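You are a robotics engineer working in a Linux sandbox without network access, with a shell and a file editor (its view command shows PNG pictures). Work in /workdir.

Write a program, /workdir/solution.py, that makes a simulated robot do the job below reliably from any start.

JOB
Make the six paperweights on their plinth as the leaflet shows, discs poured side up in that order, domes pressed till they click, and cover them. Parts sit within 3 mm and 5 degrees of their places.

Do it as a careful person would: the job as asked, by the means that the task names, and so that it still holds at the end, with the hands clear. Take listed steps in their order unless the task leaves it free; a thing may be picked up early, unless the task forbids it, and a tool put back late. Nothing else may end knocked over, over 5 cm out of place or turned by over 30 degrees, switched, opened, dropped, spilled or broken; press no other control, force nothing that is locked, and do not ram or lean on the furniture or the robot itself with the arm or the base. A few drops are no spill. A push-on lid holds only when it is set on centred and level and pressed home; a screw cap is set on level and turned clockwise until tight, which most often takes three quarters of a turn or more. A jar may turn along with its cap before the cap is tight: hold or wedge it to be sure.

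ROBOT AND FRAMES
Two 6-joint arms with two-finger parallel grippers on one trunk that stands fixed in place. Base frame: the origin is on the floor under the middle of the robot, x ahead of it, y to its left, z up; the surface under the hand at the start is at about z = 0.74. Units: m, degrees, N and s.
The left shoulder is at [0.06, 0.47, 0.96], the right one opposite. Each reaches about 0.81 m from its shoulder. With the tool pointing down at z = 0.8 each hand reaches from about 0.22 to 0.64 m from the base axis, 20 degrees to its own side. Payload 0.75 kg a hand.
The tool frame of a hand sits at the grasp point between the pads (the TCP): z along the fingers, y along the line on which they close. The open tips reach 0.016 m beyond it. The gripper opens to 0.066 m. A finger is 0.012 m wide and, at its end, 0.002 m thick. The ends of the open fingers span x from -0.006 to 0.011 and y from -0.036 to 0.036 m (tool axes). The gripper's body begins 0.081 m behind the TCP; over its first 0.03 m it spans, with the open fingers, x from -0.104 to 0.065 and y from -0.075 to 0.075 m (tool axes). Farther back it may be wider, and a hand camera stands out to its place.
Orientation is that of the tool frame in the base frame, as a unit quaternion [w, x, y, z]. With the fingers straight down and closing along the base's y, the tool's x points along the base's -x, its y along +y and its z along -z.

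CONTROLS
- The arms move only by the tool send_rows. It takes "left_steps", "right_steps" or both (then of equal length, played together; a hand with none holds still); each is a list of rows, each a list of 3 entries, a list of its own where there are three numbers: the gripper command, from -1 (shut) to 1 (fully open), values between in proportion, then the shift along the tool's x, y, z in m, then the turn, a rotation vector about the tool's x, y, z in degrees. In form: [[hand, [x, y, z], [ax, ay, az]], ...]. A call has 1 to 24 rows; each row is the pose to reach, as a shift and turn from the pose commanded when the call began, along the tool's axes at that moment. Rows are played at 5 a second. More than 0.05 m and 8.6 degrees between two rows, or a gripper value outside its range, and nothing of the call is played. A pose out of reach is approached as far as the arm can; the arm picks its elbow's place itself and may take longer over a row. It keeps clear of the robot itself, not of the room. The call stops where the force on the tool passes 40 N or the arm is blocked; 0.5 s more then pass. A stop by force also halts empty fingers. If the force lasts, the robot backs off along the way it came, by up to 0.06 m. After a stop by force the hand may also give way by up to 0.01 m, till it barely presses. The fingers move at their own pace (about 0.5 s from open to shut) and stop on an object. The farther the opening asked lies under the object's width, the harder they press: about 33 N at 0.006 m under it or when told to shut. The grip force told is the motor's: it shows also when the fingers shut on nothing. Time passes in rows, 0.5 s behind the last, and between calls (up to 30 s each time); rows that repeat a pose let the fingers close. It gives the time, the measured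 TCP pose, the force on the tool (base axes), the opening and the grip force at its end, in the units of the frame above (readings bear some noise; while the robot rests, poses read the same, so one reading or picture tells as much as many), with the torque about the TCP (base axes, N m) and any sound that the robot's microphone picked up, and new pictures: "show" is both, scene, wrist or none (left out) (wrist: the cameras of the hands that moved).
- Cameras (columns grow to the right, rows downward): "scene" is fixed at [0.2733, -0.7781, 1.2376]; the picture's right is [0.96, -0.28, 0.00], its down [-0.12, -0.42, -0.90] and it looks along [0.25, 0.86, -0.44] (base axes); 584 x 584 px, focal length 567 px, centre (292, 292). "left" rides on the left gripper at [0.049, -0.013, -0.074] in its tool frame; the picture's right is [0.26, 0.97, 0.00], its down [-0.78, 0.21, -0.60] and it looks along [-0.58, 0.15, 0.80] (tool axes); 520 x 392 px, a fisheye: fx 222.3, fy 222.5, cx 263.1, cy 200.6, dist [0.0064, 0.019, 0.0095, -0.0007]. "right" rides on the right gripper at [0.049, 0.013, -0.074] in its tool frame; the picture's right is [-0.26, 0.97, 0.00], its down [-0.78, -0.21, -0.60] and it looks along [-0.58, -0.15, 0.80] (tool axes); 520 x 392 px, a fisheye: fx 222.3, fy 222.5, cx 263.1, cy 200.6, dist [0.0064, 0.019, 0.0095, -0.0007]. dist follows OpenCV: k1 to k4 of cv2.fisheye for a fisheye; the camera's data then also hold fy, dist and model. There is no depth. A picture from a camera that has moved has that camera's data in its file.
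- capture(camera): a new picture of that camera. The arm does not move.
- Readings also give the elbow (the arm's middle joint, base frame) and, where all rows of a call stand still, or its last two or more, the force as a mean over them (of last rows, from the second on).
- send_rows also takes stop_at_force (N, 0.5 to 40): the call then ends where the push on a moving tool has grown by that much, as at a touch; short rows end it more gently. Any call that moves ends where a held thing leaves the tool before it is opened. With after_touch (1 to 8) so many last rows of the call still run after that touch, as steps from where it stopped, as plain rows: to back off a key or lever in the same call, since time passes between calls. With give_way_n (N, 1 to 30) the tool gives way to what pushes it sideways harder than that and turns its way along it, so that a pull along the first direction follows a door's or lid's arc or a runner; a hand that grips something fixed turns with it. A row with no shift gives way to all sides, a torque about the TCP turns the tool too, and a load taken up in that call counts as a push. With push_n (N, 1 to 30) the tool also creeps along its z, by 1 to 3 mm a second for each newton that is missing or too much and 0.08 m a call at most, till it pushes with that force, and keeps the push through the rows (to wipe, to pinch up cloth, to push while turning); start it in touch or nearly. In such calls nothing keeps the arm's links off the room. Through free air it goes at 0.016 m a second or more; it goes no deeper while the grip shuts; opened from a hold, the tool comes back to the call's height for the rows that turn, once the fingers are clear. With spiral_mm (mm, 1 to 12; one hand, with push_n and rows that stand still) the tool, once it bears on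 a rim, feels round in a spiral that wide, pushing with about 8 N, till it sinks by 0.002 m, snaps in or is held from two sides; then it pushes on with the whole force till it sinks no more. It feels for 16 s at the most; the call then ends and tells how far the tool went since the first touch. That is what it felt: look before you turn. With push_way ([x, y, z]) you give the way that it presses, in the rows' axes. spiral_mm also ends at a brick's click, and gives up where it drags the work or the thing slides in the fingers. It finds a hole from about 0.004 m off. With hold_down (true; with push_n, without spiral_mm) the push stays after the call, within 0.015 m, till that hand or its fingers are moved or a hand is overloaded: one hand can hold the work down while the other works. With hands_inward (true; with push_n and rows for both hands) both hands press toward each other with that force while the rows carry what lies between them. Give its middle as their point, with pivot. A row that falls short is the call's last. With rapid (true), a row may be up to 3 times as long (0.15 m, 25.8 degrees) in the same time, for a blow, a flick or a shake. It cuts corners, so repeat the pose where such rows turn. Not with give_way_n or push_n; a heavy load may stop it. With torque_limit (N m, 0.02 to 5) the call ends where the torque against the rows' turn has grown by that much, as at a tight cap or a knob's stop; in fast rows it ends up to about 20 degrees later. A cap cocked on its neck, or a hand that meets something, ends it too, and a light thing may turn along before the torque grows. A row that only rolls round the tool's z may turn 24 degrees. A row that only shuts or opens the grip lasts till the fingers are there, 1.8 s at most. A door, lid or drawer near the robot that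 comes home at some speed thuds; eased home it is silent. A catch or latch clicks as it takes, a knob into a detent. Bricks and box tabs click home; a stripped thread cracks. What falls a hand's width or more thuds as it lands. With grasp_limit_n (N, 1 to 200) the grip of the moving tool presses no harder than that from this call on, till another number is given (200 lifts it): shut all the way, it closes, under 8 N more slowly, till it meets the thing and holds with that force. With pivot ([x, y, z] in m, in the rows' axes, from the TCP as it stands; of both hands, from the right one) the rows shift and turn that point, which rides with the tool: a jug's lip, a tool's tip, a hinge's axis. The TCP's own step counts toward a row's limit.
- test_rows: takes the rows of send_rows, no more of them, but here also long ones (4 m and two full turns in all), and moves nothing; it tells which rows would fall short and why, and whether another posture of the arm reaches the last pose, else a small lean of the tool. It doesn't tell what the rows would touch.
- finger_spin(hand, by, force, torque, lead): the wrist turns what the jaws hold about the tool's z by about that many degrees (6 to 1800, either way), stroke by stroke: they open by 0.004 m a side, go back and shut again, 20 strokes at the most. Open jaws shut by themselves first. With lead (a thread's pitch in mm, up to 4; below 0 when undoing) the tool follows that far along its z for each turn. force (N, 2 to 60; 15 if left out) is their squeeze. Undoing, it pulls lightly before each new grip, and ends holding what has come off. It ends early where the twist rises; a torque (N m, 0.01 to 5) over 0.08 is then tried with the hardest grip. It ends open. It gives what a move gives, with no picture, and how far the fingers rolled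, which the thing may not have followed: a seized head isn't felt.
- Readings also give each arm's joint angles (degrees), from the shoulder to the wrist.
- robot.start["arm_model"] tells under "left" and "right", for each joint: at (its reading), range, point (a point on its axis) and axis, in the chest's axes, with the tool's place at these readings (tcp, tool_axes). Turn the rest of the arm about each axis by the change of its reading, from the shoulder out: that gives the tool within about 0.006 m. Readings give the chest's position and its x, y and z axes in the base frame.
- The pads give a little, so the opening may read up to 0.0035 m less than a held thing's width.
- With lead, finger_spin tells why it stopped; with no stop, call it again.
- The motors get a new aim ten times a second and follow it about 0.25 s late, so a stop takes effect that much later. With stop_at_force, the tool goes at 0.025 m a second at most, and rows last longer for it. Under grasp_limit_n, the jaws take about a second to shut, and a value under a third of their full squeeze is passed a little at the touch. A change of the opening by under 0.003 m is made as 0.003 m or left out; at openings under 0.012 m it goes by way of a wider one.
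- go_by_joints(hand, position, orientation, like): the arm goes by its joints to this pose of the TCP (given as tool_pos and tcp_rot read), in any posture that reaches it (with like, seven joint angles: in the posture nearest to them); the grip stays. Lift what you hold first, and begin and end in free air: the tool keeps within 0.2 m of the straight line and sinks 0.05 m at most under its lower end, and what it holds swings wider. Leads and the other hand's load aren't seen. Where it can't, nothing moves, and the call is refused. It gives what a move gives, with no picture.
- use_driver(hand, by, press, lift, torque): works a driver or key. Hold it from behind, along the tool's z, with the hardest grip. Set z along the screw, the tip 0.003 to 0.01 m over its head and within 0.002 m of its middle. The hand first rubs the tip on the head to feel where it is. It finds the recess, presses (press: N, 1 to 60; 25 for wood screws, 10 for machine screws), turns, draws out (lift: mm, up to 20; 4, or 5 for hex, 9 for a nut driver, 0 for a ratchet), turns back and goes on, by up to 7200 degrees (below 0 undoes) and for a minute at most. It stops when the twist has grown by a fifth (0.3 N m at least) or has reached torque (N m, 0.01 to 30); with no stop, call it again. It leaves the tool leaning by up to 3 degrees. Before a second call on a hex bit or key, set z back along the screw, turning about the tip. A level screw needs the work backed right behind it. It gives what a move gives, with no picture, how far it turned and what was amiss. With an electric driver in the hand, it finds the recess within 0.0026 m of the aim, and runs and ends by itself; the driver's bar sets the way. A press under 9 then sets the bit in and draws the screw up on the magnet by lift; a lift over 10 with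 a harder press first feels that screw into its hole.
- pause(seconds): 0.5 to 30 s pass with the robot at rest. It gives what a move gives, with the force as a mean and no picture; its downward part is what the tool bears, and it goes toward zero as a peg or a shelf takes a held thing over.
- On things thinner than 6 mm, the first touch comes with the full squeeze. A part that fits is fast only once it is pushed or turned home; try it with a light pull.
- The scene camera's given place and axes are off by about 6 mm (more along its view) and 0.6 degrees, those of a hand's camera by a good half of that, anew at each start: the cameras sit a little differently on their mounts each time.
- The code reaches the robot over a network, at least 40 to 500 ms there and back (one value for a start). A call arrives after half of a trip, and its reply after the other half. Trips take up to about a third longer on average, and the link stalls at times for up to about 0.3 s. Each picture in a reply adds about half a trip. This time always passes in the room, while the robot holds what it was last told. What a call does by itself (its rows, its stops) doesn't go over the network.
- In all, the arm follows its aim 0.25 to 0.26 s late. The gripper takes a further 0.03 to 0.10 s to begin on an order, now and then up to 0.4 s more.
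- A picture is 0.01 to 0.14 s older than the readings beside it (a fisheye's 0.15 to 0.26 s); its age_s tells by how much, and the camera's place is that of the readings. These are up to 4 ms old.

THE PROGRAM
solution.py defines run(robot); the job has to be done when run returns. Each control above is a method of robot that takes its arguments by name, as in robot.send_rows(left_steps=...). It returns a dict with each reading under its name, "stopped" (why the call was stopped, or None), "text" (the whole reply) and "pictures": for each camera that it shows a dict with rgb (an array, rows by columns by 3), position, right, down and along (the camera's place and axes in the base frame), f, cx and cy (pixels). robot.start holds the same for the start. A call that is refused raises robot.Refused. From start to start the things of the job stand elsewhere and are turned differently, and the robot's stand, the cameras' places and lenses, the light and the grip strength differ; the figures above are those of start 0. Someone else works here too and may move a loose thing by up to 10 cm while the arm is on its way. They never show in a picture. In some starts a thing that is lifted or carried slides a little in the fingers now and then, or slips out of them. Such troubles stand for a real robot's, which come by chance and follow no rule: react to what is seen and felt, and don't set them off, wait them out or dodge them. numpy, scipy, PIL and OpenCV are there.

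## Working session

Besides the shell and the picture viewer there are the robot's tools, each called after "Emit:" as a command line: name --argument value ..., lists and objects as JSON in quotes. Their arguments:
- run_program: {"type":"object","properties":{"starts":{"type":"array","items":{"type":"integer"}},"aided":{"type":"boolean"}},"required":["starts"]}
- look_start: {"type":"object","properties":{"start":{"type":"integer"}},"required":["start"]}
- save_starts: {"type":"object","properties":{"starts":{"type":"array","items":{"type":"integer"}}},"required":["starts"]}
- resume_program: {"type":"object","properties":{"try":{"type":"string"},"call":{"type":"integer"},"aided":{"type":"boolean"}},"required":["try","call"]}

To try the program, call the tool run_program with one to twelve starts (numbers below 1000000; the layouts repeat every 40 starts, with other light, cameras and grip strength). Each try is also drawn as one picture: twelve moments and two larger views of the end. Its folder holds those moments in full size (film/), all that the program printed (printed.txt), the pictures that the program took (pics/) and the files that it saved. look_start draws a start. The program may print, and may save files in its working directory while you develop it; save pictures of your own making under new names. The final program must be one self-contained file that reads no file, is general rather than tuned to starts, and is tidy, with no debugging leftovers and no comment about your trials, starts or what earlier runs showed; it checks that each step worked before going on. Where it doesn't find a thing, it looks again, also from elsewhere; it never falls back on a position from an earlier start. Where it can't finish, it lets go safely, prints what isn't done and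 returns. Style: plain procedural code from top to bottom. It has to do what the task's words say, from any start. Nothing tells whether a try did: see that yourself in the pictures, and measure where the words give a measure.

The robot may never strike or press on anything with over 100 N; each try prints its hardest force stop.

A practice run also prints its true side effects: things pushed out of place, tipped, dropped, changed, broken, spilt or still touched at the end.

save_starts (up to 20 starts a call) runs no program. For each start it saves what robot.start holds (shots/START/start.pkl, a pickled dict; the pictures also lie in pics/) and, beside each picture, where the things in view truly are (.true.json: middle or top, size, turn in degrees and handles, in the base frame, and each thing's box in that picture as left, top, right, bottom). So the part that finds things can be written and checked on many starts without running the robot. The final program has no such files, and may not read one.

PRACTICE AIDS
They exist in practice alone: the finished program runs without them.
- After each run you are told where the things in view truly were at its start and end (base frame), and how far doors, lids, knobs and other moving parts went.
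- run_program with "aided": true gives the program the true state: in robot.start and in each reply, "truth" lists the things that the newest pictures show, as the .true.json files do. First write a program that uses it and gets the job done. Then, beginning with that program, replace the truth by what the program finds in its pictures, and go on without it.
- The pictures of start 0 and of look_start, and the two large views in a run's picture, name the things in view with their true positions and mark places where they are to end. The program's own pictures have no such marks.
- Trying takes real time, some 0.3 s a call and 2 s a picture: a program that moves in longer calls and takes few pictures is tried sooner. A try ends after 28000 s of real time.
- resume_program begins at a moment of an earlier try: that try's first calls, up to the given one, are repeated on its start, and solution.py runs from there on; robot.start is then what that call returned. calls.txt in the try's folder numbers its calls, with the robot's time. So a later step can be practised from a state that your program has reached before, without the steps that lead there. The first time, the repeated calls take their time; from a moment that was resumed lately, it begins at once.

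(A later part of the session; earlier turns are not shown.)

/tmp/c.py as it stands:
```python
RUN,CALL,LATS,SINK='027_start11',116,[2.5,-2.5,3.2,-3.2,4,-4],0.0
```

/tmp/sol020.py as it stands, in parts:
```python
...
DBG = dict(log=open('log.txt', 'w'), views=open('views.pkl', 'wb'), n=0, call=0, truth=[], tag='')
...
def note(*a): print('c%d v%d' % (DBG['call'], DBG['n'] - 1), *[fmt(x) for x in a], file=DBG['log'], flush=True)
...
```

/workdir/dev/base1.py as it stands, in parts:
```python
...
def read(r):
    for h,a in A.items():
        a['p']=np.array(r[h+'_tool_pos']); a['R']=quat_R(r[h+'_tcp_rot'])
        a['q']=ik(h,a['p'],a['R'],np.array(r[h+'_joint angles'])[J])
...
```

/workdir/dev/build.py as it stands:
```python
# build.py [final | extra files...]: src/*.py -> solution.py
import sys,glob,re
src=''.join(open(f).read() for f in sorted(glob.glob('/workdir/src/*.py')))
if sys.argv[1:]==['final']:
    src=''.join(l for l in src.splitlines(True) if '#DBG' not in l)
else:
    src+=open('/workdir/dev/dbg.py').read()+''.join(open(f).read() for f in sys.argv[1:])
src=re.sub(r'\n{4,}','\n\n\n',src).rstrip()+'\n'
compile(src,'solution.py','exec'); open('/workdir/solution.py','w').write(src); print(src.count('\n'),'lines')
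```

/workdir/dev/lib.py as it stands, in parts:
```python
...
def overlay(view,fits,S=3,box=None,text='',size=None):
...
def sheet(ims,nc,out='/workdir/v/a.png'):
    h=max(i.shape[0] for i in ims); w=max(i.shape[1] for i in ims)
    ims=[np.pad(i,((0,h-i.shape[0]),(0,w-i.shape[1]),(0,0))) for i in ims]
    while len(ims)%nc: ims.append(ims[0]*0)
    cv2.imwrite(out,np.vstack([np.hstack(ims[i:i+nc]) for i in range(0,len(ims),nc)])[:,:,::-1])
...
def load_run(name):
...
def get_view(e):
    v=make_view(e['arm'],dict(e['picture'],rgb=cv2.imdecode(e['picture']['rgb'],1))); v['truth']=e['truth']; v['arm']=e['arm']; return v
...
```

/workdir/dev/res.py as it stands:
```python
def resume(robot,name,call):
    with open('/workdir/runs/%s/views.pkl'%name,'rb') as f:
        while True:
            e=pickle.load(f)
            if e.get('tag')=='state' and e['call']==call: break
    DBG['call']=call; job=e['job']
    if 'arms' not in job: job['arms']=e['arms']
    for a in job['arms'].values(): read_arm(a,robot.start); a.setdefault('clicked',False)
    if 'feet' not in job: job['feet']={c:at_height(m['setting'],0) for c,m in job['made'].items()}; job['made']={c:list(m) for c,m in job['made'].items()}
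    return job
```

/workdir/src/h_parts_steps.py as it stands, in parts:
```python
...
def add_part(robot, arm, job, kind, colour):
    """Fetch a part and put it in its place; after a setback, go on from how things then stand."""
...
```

View /workdir/v/a.png

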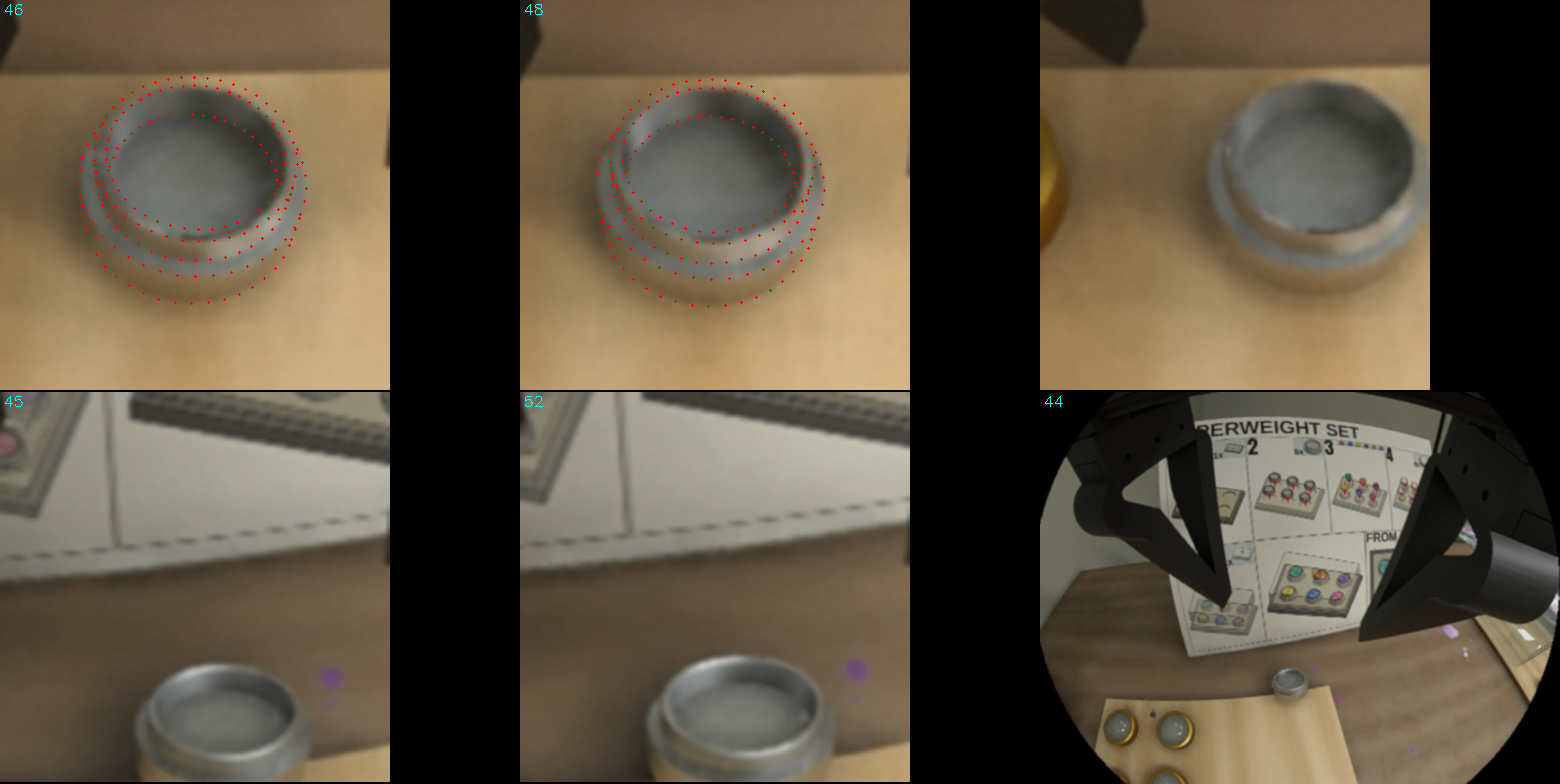

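```bash
cd /workdir && awk '{c=substr($1,2)+0} c>=214&&c<=230' runs/033_start18/log.txt | grep -v "miss\|survey" | cut -c1-150; echo; awk '{c=substr($1,2)+0} c<=62' runs/033_start45/log.txt | grep -v "survey\|miss" | cut -c1-150; python3 - <<'EOF'
exec(open('/workdir/dev/lib.py').read())
ims=[]
def add(V,K,n,box,S):
    fits=[]
    for k in K:
        if k['n']==n and k['tag'] in('gap','placed','hover','fit'): fits=k.get('fits') or [k['fit']]
    ims.append(overlay(get_view(V[n]),fits,S=S,box=box,text=n))
V,K=load_run('033_start18')
for n in (76,77,78): add(V,K,n,70,3)
V,K=load_run('033_start45')
for n in (14,15,17): add(V,K,n,105,2)
sheet(ims,3)
EOF
```

```text
c215 v74 shut [-0.97 0.35 -0.44] 28.1 plan [4.10 -0.42 20.7]
c216 v75    held 0.572 50 [2.99 -0.59 20.6] tilt [-0.43 10.2 0.07]
c216 v75    plinth 0.676 123 [0.02 -0.14 0.59] tilt 0.251
c216 v75    foot 0.434 114 [0.98 -1.33 0.00]
c216 v75 gap disc orange [3.16 1.13 30.4]
c217 v75 start 10.0 (-0.00385 10.5) [4.30 -0.24 16.7]
c220 v76    held 0.678 50 [2.86 -0.53 20.6] tilt [0.27 9.87 0.04]
c220 v76    plinth 0.642 117 [0.12 0.26 -0.35] tilt 0.431
c220 v76    foot 0.514 44 [0.01 -1.55 0.00]
c220 v76 gap disc orange [-0.66 -0.76 6.93]
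c220 v76 stroke 1 along 0.66 off 1.0 depth 3.6 tilt 9.9
c223 v77    plinth 0.686 156 [-0.33 -0.06 0.34] tilt 0.391
c223 v77 placed False disc orange orange (0.702 44 [-1.23 0.56 -0.04] 2.26e-06) (0.742 44 [0.16 0.72 3.38] 7.3)
c224 v78    plinth 0.683 156 [0.05 0.27 -0.11] tilt 0.274
c224 v78 placed False disc orange orange (0.675 44 [-1.09 0.54 0.07] 2.26e-06) (0.737 44 [0.14 0.73 3.23] 6.4)
c224 v78 ===== disc orange
c225 v79 hover orange 0.803 50 [-0.65 0.83 -2.07] [328.1 -14.0 772.9] tilt 0.199 (74.5 -1.4)
c226 v80 hover orange 0.674 50 [0.63 0.11 -1.17] [328.7 -13.9 771.8] tilt 0.476 (-7.42e-16 -0)
c229 v80 shut [-0.09 0.29 0.29] 35.6 plan [3.09 -0.25 20.0]
c229 v80 SETBACK the disc was not gripped
c229 v80 ===== disc orange

c0 v-1 ANCHOR right [-0.02 0.22 0.06 0.13 0.02 0.02]
c2 v-1 ANCHOR left [0.02 0.38 0.02 0.03 0.05 0.03]
c4 v0 eye left 0.796 [2.14 -1.37 -7.04]
c4 v0 search ((0.713 331 16.0) (0.709 330 15.9) (0.175 330 4.5) (0.48 322 5.5))
c4 v0 joints left [-0.17 0.25 -2.21 0.87 -0.62] [450.5 -7.77 -173.7] rms [0.17]
c5 v1 sight 0.742 364 [0.96 -2.15 -0.33]
c5 v1 joints left [-0.28 0.38 -2.93 0.98 1.33] [454.4 -6.42 -171.9] rms [0.17 0.19]
c6 v2 sight 0.721 376 [-0.00 0.10 -0.35]
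c6 v2 joints left [-0.31 0.41 -2.87 0.99 1.28] [454.0 -6.47 -171.9] rms [0.21 0.22 0.27]
c7 v3 pinch 0.728 289 [0.12 -0.39 -0.44] (-30.2 -0) 0.022
c11 v3 drag [-23.1 3.07 0.45] 5.0 0.022
c12 v3 drag [-51.9 2.55 0.18] 5.2 0.022
c13 v3 drag [-82.5 -0.95 0.44] 4.7 0.022
c14 v3 drag [-100.3 0.95 0.37] 4.6 0.022
c15 v3 drag [-117.9 0.99 -0.00] 4.8 0.022
c16 v3 drag [-138.9 0.82 0.09] 4.9 0.022
c20 v4 search ((0.698 397 15.7) (0.53 301 3.7) (0.691 396 14.1) (0.693 397 15.7))
c20 v4 joints left [-0.15 0.13 -2.85 1.12 1.20] [309.0 -12.0 -169.4] rms [0.26 0.23 0.27 0.10]
c21 v5 sight 0.748 333 [0.18 -0.34 -0.35]
c21 v5 joints left [-0.17 0.11 -2.95 1.24 1.36] [309.4 -11.6 -169.4] rms [0.23 0.19 0.27 0.13 0.16]
c22 v6 sight 0.757 329 [-0.22 -0.28 -0.18]
c22 v6 joints left [-0.19 0.16 -2.90 1.19 1.27] [309.1 -11.9 -169.5] rms [0.27 0.22 0.25 0.11 0.20 0.18]
c23 v7 sight 0.752 364 [0.35 -0.00 0.22]
c23 v7 joints left [-0.17 0.13 -2.82 1.17 1.18] [309.0 -12.3 -169.5] rms [0.31 0.25 0.23 0.09 0.24 0.20 0.27]
c26 v8 eye right 0.795 [-0.43 2.32 2.98]
c26 v8 search ((0.707 348 22.1) (0.696 348 21.0) (0.694 346 21.3) (0.487 276 4.1))
c26 v8 joints right [-0.15 -0.22 0.60 -0.36 0.12] [306.0 -16.3 -169.4] rms [0.06]
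c27 v9 sight 0.745 364 [0.35 0.11 -0.90]
c27 v9 joints right [-0.53 0.34 0.54 -0.62 0.23] [305.9 -17.3 -169.5] rms [0.19 0.20]
c28 v10 sight 0.747 308 [0.43 0.10 -0.16]
c28 v10 joints right [-0.58 0.42 0.50 -0.68 0.19] [306.3 -17.5 -169.5] rms [0.25 0.16 0.18]
c29 v11 sight 0.723 311 [-0.34 -0.04 -0.25]
c29 v11 joints right [-0.58 0.40 0.50 -0.65 0.43] [306.1 -17.5 -169.7] rms [0.25 0.15 0.22 0.18]
c30 v11 ===== setting pink
c32 v13 hover setting 0.581 189 [1.40 -0.18 0.93] [425.3 273.7 748.8] tilt 0.18 (-4.02e-15 -0)
c37 v13 shut [-0.28 -0.15 0.79] 41.0 plan [3.33 0.12 21.2]
c38 v14    held 0.435 185 [2.28 0.41 21.4] tilt [-1.25 11.7 0.24]
c38 v14    plinth 0.725 192 [-0.02 0.04 -0.64] tilt 0.206
c38 v14 gap setting pink [2.77 -0.58 26.9]
c41 v14 start 10.0 (0.392 8.8) [4.07 -0.14 11.1]
c44 v15    held 0.404 185 [3.20 0.33 20.9] tilt [-0.25 8.82 0.24]
c44 v15    plinth 0.735 180 [0.20 -0.14 0.34] tilt 0.232
c44 v15 gap setting pink [11.1 -0.89 3.47]
c44 v15 stroke 3 along -11.1 off 11.1 depth 3.1 tilt 8.8
c46 v16    held 0.407 185 [3.07 0.30 21.0] tilt [-0.41 9.86 0.29]
c46 v16    plinth 0.71 185 [0.04 -0.16 0.27] tilt 0.158
c46 v16 gap setting pink [14.1 -1.11 3.63]
c46 v16 stroke 5.5 along -14.1 off 14.2 depth 3.4 tilt 9.9
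c48 v17    held 0.423 185 [3.30 0.30 20.7] tilt [0.23 7.53 0.13]
c48 v17    plinth 0.714 179 [0.01 0.13 0.00] tilt 0.191
c48 v17 gap setting pink [8.71 -0.60 3.34]
c48 v17 stroke 8 along -8.7 off 8.7 depth 2.8 tilt 7.5
c49 v18    held 0.415 185 [2.87 0.36 21.3] tilt [-0.50 13.4 0.38]
c49 v18    plinth 0.705 201 [-0.21 0.18 -0.09] tilt 0.0374
c49 v18 gap setting pink [13.1 -1.49 28.2]
c55 v18 start 10.0 (0.347 12.9) [8.77 -0.24 12.5]
c58 v19    held 0.411 185 [3.09 0.33 21.0] tilt [0.09 9.83 0.27]
c58 v19    plinth 0.733 169 [0.26 -0.13 0.07] tilt 0.0603
c58 v19 gap setting pink [4.73 0.38 3.87]
c58 v19 stroke 3 along -4.7 off 4.7 depth 3.1 tilt 9.8
c60 v20    held 0.418 184 [2.93 0.38 21.2] tilt [-0.26 13.1 0.41]
c60 v20    plinth 0.718 191 [0.06 -0.17 0.07] tilt 0.118
c60 v20 gap setting pink [14.2 -0.11 6.06]
c60 v20 stroke 5.5 along -14.2 off 14.2 depth 2.1 tilt 13.2
c62 v21    held 0.424 185 [2.81 0.40 21.3] tilt [-0.27 13.6 0.44]
c62 v21    plinth 0.709 194 [-0.21 0.07 -0.08] tilt 0.0998
c62 v21 gap setting pink [16.0 -0.36 6.79]
c62 v21 stroke 8 along -16.0 off 16.0 depth 1.5 tilt 13.6
```

View /workdir/v/a.png

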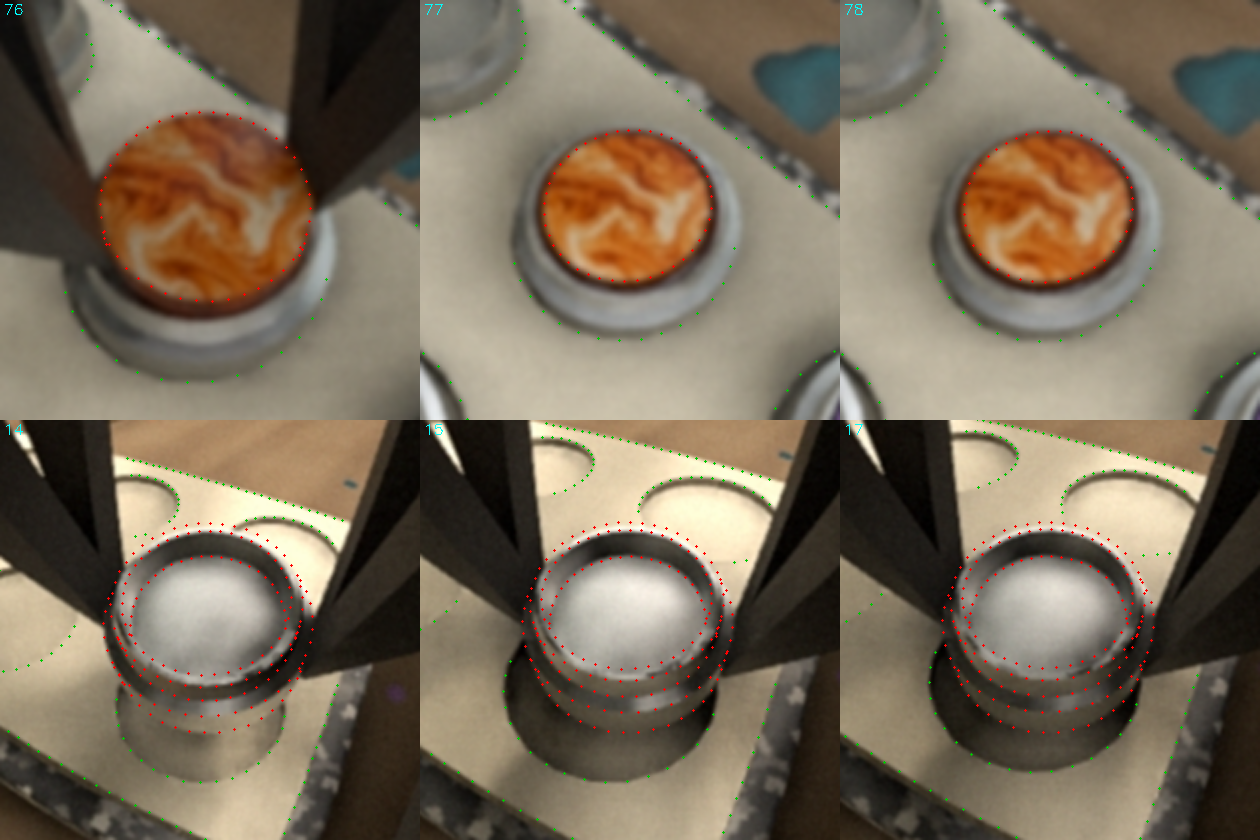

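```bash
cd /workdir && awk '{c=substr($1,2)+0} c>=31&&c<=62' runs/033_start45/log.txt | grep "miss" | cut -c1-100; python3 - <<'EOF'
exec(open('/workdir/dev/lib.py').read())
V,K=load_run('033_start45')
M=[k for k in K if k['tag']=='move' and k['hand']=='left']
for k in M[22:50]: print(k['n'],k['joints'],k['aim']-k['joints'],k['way'])
print(V[15]['arm']['lead'],V[15]['arm']['anchored'])
EOF
```

```text
c31 v11    miss [0.21 0.26 -0.17 -0.27 -0.06 0.25] [0.90 -0.93 -1.26]
c32 v12    miss [-0.03 0.15 -0.36 0.40 0.19 -0.16] [1.51 -0.85 0.40]
c33 v13    miss [0.02 0.01 -0.27 -0.04 0.25 0.06] [1.05 -0.10 0.93]
c34 v13    miss [0.01 0.03 0.47 0.00 -0.06 0.13] [-3.30 -0.09 -1.93]
c35 v13    miss [0.01 0.25 -0.01 -0.14 0.01 -0.12] [-0.82 0.23 -1.80]
c36 v13    miss [-0.03 0.16 0.03 0.02 -0.19 -0.00] [-0.06 0.18 -1.28]
c38 v13    miss [0.12 -0.39 0.60 0.01 -0.43 -0.37] [-1.39 -1.02 0.70]
c39 v14    miss [-0.12 -0.20 0.56 -0.04 -0.30 0.04] [-2.05 1.16 -0.80]
c40 v14    miss [-0.11 -0.00 -0.71 -0.11 0.37 0.09] [3.38 1.17 3.23]
c41 v14    miss [-0.01 0.07 -0.03 0.05 -0.28 0.23] [0.98 -0.07 -0.27]
c42 v14    miss [0.05 -0.19 -0.03 0.00 -0.06 0.00] [0.98 -0.47 1.85]
c43 v14    miss [0.02 -0.23 -0.01 -0.00 -1.64 -0.00] [6.47 -0.19 2.95]
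c45 v15    miss [0.04 -0.25 -0.11 -0.03 -2.86 -0.03] [11.3 -0.33 4.26]
c47 v16    miss [0.04 -0.31 -0.16 -0.20 -1.87 0.40] [8.43 0.07 4.27]
c49 v17    miss [0.21 -0.15 0.00 -0.19 -2.35 0.33] [8.28 -1.39 3.38]
c50 v18    miss [0.02 -0.11 -0.22 0.08 -1.87 0.08] [8.08 -0.42 3.56]
c51 v18    miss [-0.07 0.01 -0.03 -0.11 -2.20 0.21] [7.63 0.76 1.87]
c52 v18    miss [-0.09 0.01 0.06 0.01 -1.72 -0.21] [5.45 0.75 0.98]
c53 v18    miss [-0.01 -0.10 -0.02 0.10 -1.52 0.31] [5.52 -0.20 2.13]
c54 v18    miss [0.01 -0.11 -0.01 -0.22 -1.35 -0.11] [4.99 0.36 2.12]
c55 v18    miss [-0.04 -0.02 0.05 0.12 -1.60 0.01] [5.18 0.05 1.18]
c56 v18    miss [0.12 -0.36 -0.01 0.04 -1.01 -0.19] [4.62 -1.15 4.06]
c57 v18    miss [0.07 -0.34 -0.06 -0.14 -0.71 0.39] [3.86 -0.38 3.68]
c59 v19    miss [-0.10 -0.44 -0.06 0.18 -2.18 -0.04] [9.23 0.31 5.62]
c61 v20    miss [-0.05 -0.57 0.02 0.01 -2.75 0.00] [11.0 0.20 6.68]
13 [ 28.27  31.9  103.98   2.79  43.87  -1.09] [-0.07 -0.36 -0.23 -0.12 -0.33  0.12] [ 0.  1.  0.  0. -1.  0.]
13 [ 28.27  31.88 103.98   2.65  43.19  -1.21] [-0.07 -1.8  -0.22  0.02 -0.38  0.24] [ 0. -1.  0.  0. -1.  0.]
13 [ 28.28  31.8  104.     2.67  43.    -1.22] [ 0.11 -1.79 -0.25  0.   -0.19  0.24] [ 1. -1.  0.  0.  0.  0.]
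13 [69.02 33.5  91.59  2.84 43.47 -1.59] [-0.03 -0.08 -0.53 -0.16 -0.06  0.16] [ 1.  1.  1. -1. -1. -1.]
14 [69.46 35.97 90.5   0.8  43.9   0.9 ] [ 0.14 -0.15 -1.17 -0.11  0.33  0.27] [ 1.  1. -1. -1.  1.  1.]
14 [69.48 35.91 89.79  0.69 43.78  1.  ] [ 0.18 -2.   -0.46 -0.   -0.72  0.17] [ 1. -1.  0.  0. -1.  0.]
14 [69.62 36.31 89.75  0.74 44.13  1.22] [ 0.1  -0.36 -0.43 -0.05  0.4  -0.05] [1. 1. 0. 0. 1. 0.]
14 [69.65 37.4  89.72  0.74 43.22  1.23] [ 0.08 -0.12 -0.4  -0.06 -0.39 -0.06] [ 0.  1.  0.  0. -1.  0.]
14 [69.65 37.41 89.71  0.74 43.21  1.23] [ 0.08 -0.07 -0.39 -0.06  1.87 -0.06] [0. 1. 0. 0. 1. 0.]
15 [69.65 37.48 89.6   0.71 42.31  1.18] [-0.11 -0.05 -0.34 -0.02  3.09  0.14] [-1.  1.  0.  0.  1.  0.]
16 [69.63 37.49 89.48  0.61 44.    1.41] [-0.1   0.01 -0.33  0.04  2.11 -0.13] [-1.  1.  0.  0.  1.  0.]
17 [69.64 32.74 93.42  0.91 37.89  0.91] [-0.28 -1.87 -0.11  0.21  1.86 -0.43] [-1. -1.  1.  1. -1. -1.]
18 [69.72 34.63 92.74  0.3  37.89  1.59] [ 0.07 -0.2  -0.54 -0.19  2.05  0.2 ] [ 1.  1. -1. -1.  1.  1.]
18 [69.61 34.84 92.71  0.19 37.89  1.8 ] [-0.06 -0.28 -0.52 -0.08  2.55 -0.01] [-1.  1.  0.  0.  1.  0.]
18 [69.62 34.86 92.77  0.2  38.41  1.58] [ 0.21 -0.3  -0.57 -0.09  2.26  0.21] [1. 0. 0. 0. 1. 0.]
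18 [69.7  34.73 92.76  0.3  38.53  1.89] [ 0.15 -1.88 -0.56 -0.19  2.23 -0.1 ] [ 1. -1.  0.  0.  1.  0.]
18 [69.69 34.71 92.74  0.08 38.72  1.79] [ 0.17 -0.17 -0.54  0.02  2.24  0.  ] [0. 1. 0. 0. 1. 0.]
18 [69.7  34.82 92.79  0.2  38.48  1.8 ] [ 0.16 -0.25 -0.59 -0.09  2.68 -0.01] [1. 1. 0. 0. 1. 0.]
18 [69.81 35.81 92.78  0.23 37.8   1.61] [ 0.06  0.12 -0.58 -0.13  2.27  0.18] [0. 1. 0. 0. 1. 0.]
18 [69.79 35.84 92.72  0.1  39.69  1.99] [-0.18  0.1  -0.52  0.01  1.99 -0.21] [-1.  1.  0.  0.  1.  0.]
19 [69.72 35.91 92.55  0.01 38.93  2.09] [ 0.25  0.21 -0.24  0.04  3.46 -0.06] [1. 1. 0. 0. 1. 0.]
20 [69.78 35.84 92.59 -0.1  39.02  2.2 ] [ 0.2   0.34 -0.46  0.07  4.04 -0.07] [1. 1. 0. 0. 1. 0.]
21 [69.66 32.25 92.52  0.19 39.69  1.09] [ 0.33 -0.74 -1.27 -0.21  4.2   0.52] [ 1. -1. -1.  1.  1. -1.]
22 [69.72 33.84 93.63  0.11 34.61  1.9 ] [ 0.27  0.5  -0.34 -0.12  4.06 -0.03] [ 0.  1.  1. -1. -1.  1.]
22 [69.71 33.95 93.64 -0.09 36.22  1.92] [-0.14  0.49 -0.35  0.07  3.87 -0.05] [-1.  1.  0.  0.  1.  0.]
22 [69.59 34.07 93.71  0.01 36.23  2.13] [-0.02  0.53 -0.42 -0.02  4.03 -0.26] [0. 1. 0. 0. 1. 0.]
22 [69.62 34.12 93.72  0.07 36.1   1.88] [ 0.3   0.57 -0.42 -0.09  4.24 -0.01] [1. 1. 0. 0. 1. 0.]
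22 [69.59 34.15 93.83  0.17 36.49  1.47] [ 0.31  0.65 -0.53 -0.19  4.01  0.4 ] [1. 1. 0. 0. 1. 0.]
[[ 0.12  0.44 -0.11  0.02  0.31  0.3 ]
 [-0.07  0.18 -0.78 -0.14 -0.35 -0.1 ]] True
```

```bash
cd /workdir && cat > dev/exp21.py <<'EOF'
_tr=trace
def trace(arm,reply):
    _tr(arm,reply)
    if DBG['call'] in (42,43,45): note('TEXT',reply['text']); note('KEYS',list(reply))
    note('J',arm['joints'],arm['aim']-arm['joints'],reply['left_contact_force'],reply['left_wrist_torque'],reply['left_joint angles'][2])
    if DBG['call']>=50: raise SystemExit
def run(robot):
    job=resume(robot,RUN,CALL); arm=job['arms']['left']
    try: add_part(robot,arm,job,'setting','pink')
    except SystemExit: robot.capture(camera='scene')
EOF
echo "RUN,CALL='033_start45',30" > /tmp/c.py; python3 dev/build.py dev/res.py /tmp/c.py dev/exp21.py
```

```text
1561 lines
```

Emit:
resume_program --try "033_start45" --call 30

```text
start 45: the program ran to its end; ended at 143 s after 21 calls; force stops 0; side effects: pw cup1 is still touched; picture: runs/034_start45/film.png
truly, at the start (base frame, m): slate plinth middle [0.45, -0.015, 0.752], turned 7.0 degrees; metal setting middle [0.426, 0.266, 0.758], turned -25.0 degrees; teal poured disc middle [0.44, -0.307, 0.759], turned -90.0 degrees; metal setting middle [0.407, 0.195, 0.756], turned -1.0 degrees; orange poured disc middle [0.498, -0.307, 0.759], turned -90.0 degrees; metal setting middle [0.525, 0.274, 0.758], turned -90.0 degrees; purple poured disc middle [0.44, -0.183, 0.759], turned -90.0 degrees; metal setting middle [0.525, 0.202, 0.758], turned -90.0 degrees; yellow poured disc middle [0.498, -0.245, 0.759], turned -90.0 degrees; metal setting middle [0.592, 0.256, 0.758], turned -111.0 degrees; blue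 poured disc middle [0.498, -0.183, 0.759], turned -90.0 degrees; metal setting middle [0.622, 0.174, 0.758], turned 145.0 degrees; pink poured disc middle [0.44, -0.245, 0.759], turned -90.0 degrees; clear cover middle [0.623, -0.245, 0.784], turned -90.0 degrees; glass dome middle [0.417, 0.423, 0.76], turned -101.0 degrees; glass dome middle [0.453, 0.346, 0.76], turned -90.0 degrees
truly, at the end (base frame, m): slate plinth middle [0.305, -0.018, 0.752], turned 9.0 degrees; metal setting middle [0.236, -0.002, 0.784], turned -64.0 degrees; teal poured disc middle [0.44, -0.307, 0.759], turned -90.0 degrees; metal setting middle [0.407, 0.195, 0.756], turned -1.0 degrees; orange poured disc middle [0.498, -0.307, 0.759], turned -90.0 degrees; metal setting middle [0.525, 0.274, 0.758], turned -90.0 degrees; purple poured disc middle [0.44, -0.183, 0.759], turned -90.0 degrees; metal setting middle [0.525, 0.202, 0.758], turned -90.0 degrees; yellow poured disc middle [0.498, -0.245, 0.759], turned -90.0 degrees; metal setting middle [0.592, 0.256, 0.758], turned -111.0 degrees; blue poured disc middle [0.498, -0.183, 0.759], turned -90.0 degrees; metal setting middle [0.622, 0.174, 0.758], turned 145.0 degrees; pink poured disc middle [0.44, -0.245, 0.759], turned -90.0 degrees; clear cover middle [0.623, -0.245, 0.784], turned -90.0 degrees; glass dome middle [0.417, 0.423, 0.76], turned -101.0 degrees; glass dome middle [0.453, 0.346, 0.76], turned -90.0 degrees
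```

```bash
cd /workdir && grep " J " runs/034*/log.txt | tail -13 | cut -c1-170; sed -n '/^c43 .*TEXT/,/KEYS/p' runs/034*/log.txt | cut -c1-400; ls runs/034*/pics | tail -3
```

```text
c38 v3 J [69.5 35.8 90.4 1.00 44.2 0.80] [0.09 -0.29 -0.82 0.04 -0.10 0.03] (-3.1 10.1 3.7) (0.18 0.15 0.02) 0
c39 v3 J [69.5 37.0 89.9 0.88 42.5 0.87] [0.11 -0.27 -0.37 0.16 -0.39 -0.05] (-0.5 1.8 4.4) (0.32 0.21 0.02) 0
c40 v3 J [69.5 37.1 89.9 0.98 43.9 0.90] [0.19 -0.13 -0.34 0.06 0.88 -0.07] (-1.7 4.7 2.1) (-0.29 -0.08 0.04) 0
c41 v3 J [69.5 37.1 90.1 1.02 42.5 0.90] [0.03 -1.14 -0.53 -0.06 1.08 0.04] (3.5 -8.8 -3.7) (0.32 0.11 -0.05) 0
c42 v4 J [69.5 37.0 90.1 1.02 43.7 0.81] [0.00 -0.03 -0.54 -0.07 1.13 0.13] (-1.3 3.1 2.1) (-0.3 -0.04 0.02) 0
c43 v4 J [69.5 37.0 90.3 0.98 42.4 0.80] [0.05 -1.11 -0.55 0.01 1.00 0.05] (4.0 -10.7 -4.0) (0.35 0.07 -0.04) 0
c44 v5 J [69.5 37.0 90.4 1.09 43.0 0.71] [0.15 -0.00 -0.62 -0.10 2.09 0.15] (-1.3 1.4 3.7) (-0.3 -0.06 0.03) 0
c45 v5 J [69.4 36.7 91.0 1.19 41.6 0.29] [0.09 -0.90 -0.96 -0.12 1.10 0.46] (2.5 -9.3 -1.2) (0.34 0.14 -0.03) 0
c46 v6 J [68.8 31.4 95.6 2.80 36.2 -1.50] [0.04 -1.34 -0.65 0.21 1.20 0.02] (5.4 -13.6 -5.7) (0.35 0.06 -0.04) 0
c47 v7 J [69.0 32.9 95.6 1.70 35.3 0.20] [0.34 0.42 -1.26 -0.08 1.68 0.02] (-3.8 10.1 1.4) (-0.21 -0.03 0) 0
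c48 v7 J [69.1 33.1 95.1 1.80 34.7 -0.00] [0.34 0.06 -0.80 -0.17 1.42 0.22] (-3.3 9.0 1.3) (-0.25 -0.22 -0.02) 0
c49 v7 J [69.2 33.4 95.1 1.78 35.6 0.01] [0.27 0.11 -0.76 -0.15 1.42 0.21] (-3.6 8.3 3.3) (-0.35 -0.16 0.01) 0
c50 v7 J [69.2 33.5 95.1 1.92 35.5 0.00] [0.27 0.09 -0.75 -0.29 1.77 0.22] (-1.1 3.6 1.9) (-0.25 -0.09 0) 0
c43 v4 TEXT clock: 128.3
left_tool_pos: [0.2337, -0.0017, 0.7857]
left_tcp_rot: [0.071, 0.557, 0.826, -0.057]
left_contact_force: [4.0, -10.7, -4.0]
left_mean force: [3.33, -9.43, -2.82]
left_wrist_torque: [0.35, 0.07, -0.04]
left_opening: 0.0407
left_gripper_force: 32.8
left_joint angles: [69.5, 37.0, 0.0, 90.3, 1.0, 42.4, 0.8]
left_elbow: [0.14, 0.2561, 1.164]
right_tool_pos: [0.3216, -0.4739, 0.9841]
right_tcp_rot: [-0.002, -0.006, 1.0, -0.005]
right_contact_force: [0.9, -0.5, -0.3]
right_mean force: [1.66, 0.11, -1.37]
right_wrist_torque: [0.02, -0.12, -0.01]
right_opening: 0.0659
right_gripper_force: 0.0
right_joint angles: [-0.4, -16.3, 0.0, 121.9, -0.6, 74.6, -0.9]
right_elbow: [0.033, -0.47, 1.2651]
left joints allow a turn about the tool's z of: [170.0, -170.0]
chest position: [-0.0001, -0.0001, 0.96]
chest axes: [[1.0, 0.0, 0.0], [0.0, 1.0, 0.0], [0.0, 0.0, 1.0]]
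c43 v4 KEYS (stopped text clock left_tool_pos left_tcp_rot left_contact_force left_mean force left_wrist_torque left_opening left_gripper_force left_joint angles left_elbow right_tool_pos right_tcp_rot right_contact_force right_mean force right_wrist_torque right_opening right_gripper_force right_joint angles right_elbow left joints allow a turn about the tool's z of chest position chest axes pict
066_left.png
072_scene.json
072_scene.png
```

```bash
cd /workdir; wc -l src/*.py
```

```text
  151 src/a_head.py
  118 src/b_kin.py
  150 src/c_vision.py
  163 src/d_plinth.py
   84 src/e_parts.py
  168 src/f_motion.py
  128 src/g_plinth_steps.py
  330 src/h_parts_steps.py
  178 src/i_cover.py
   47 src/j_run.py
 1517 total
```

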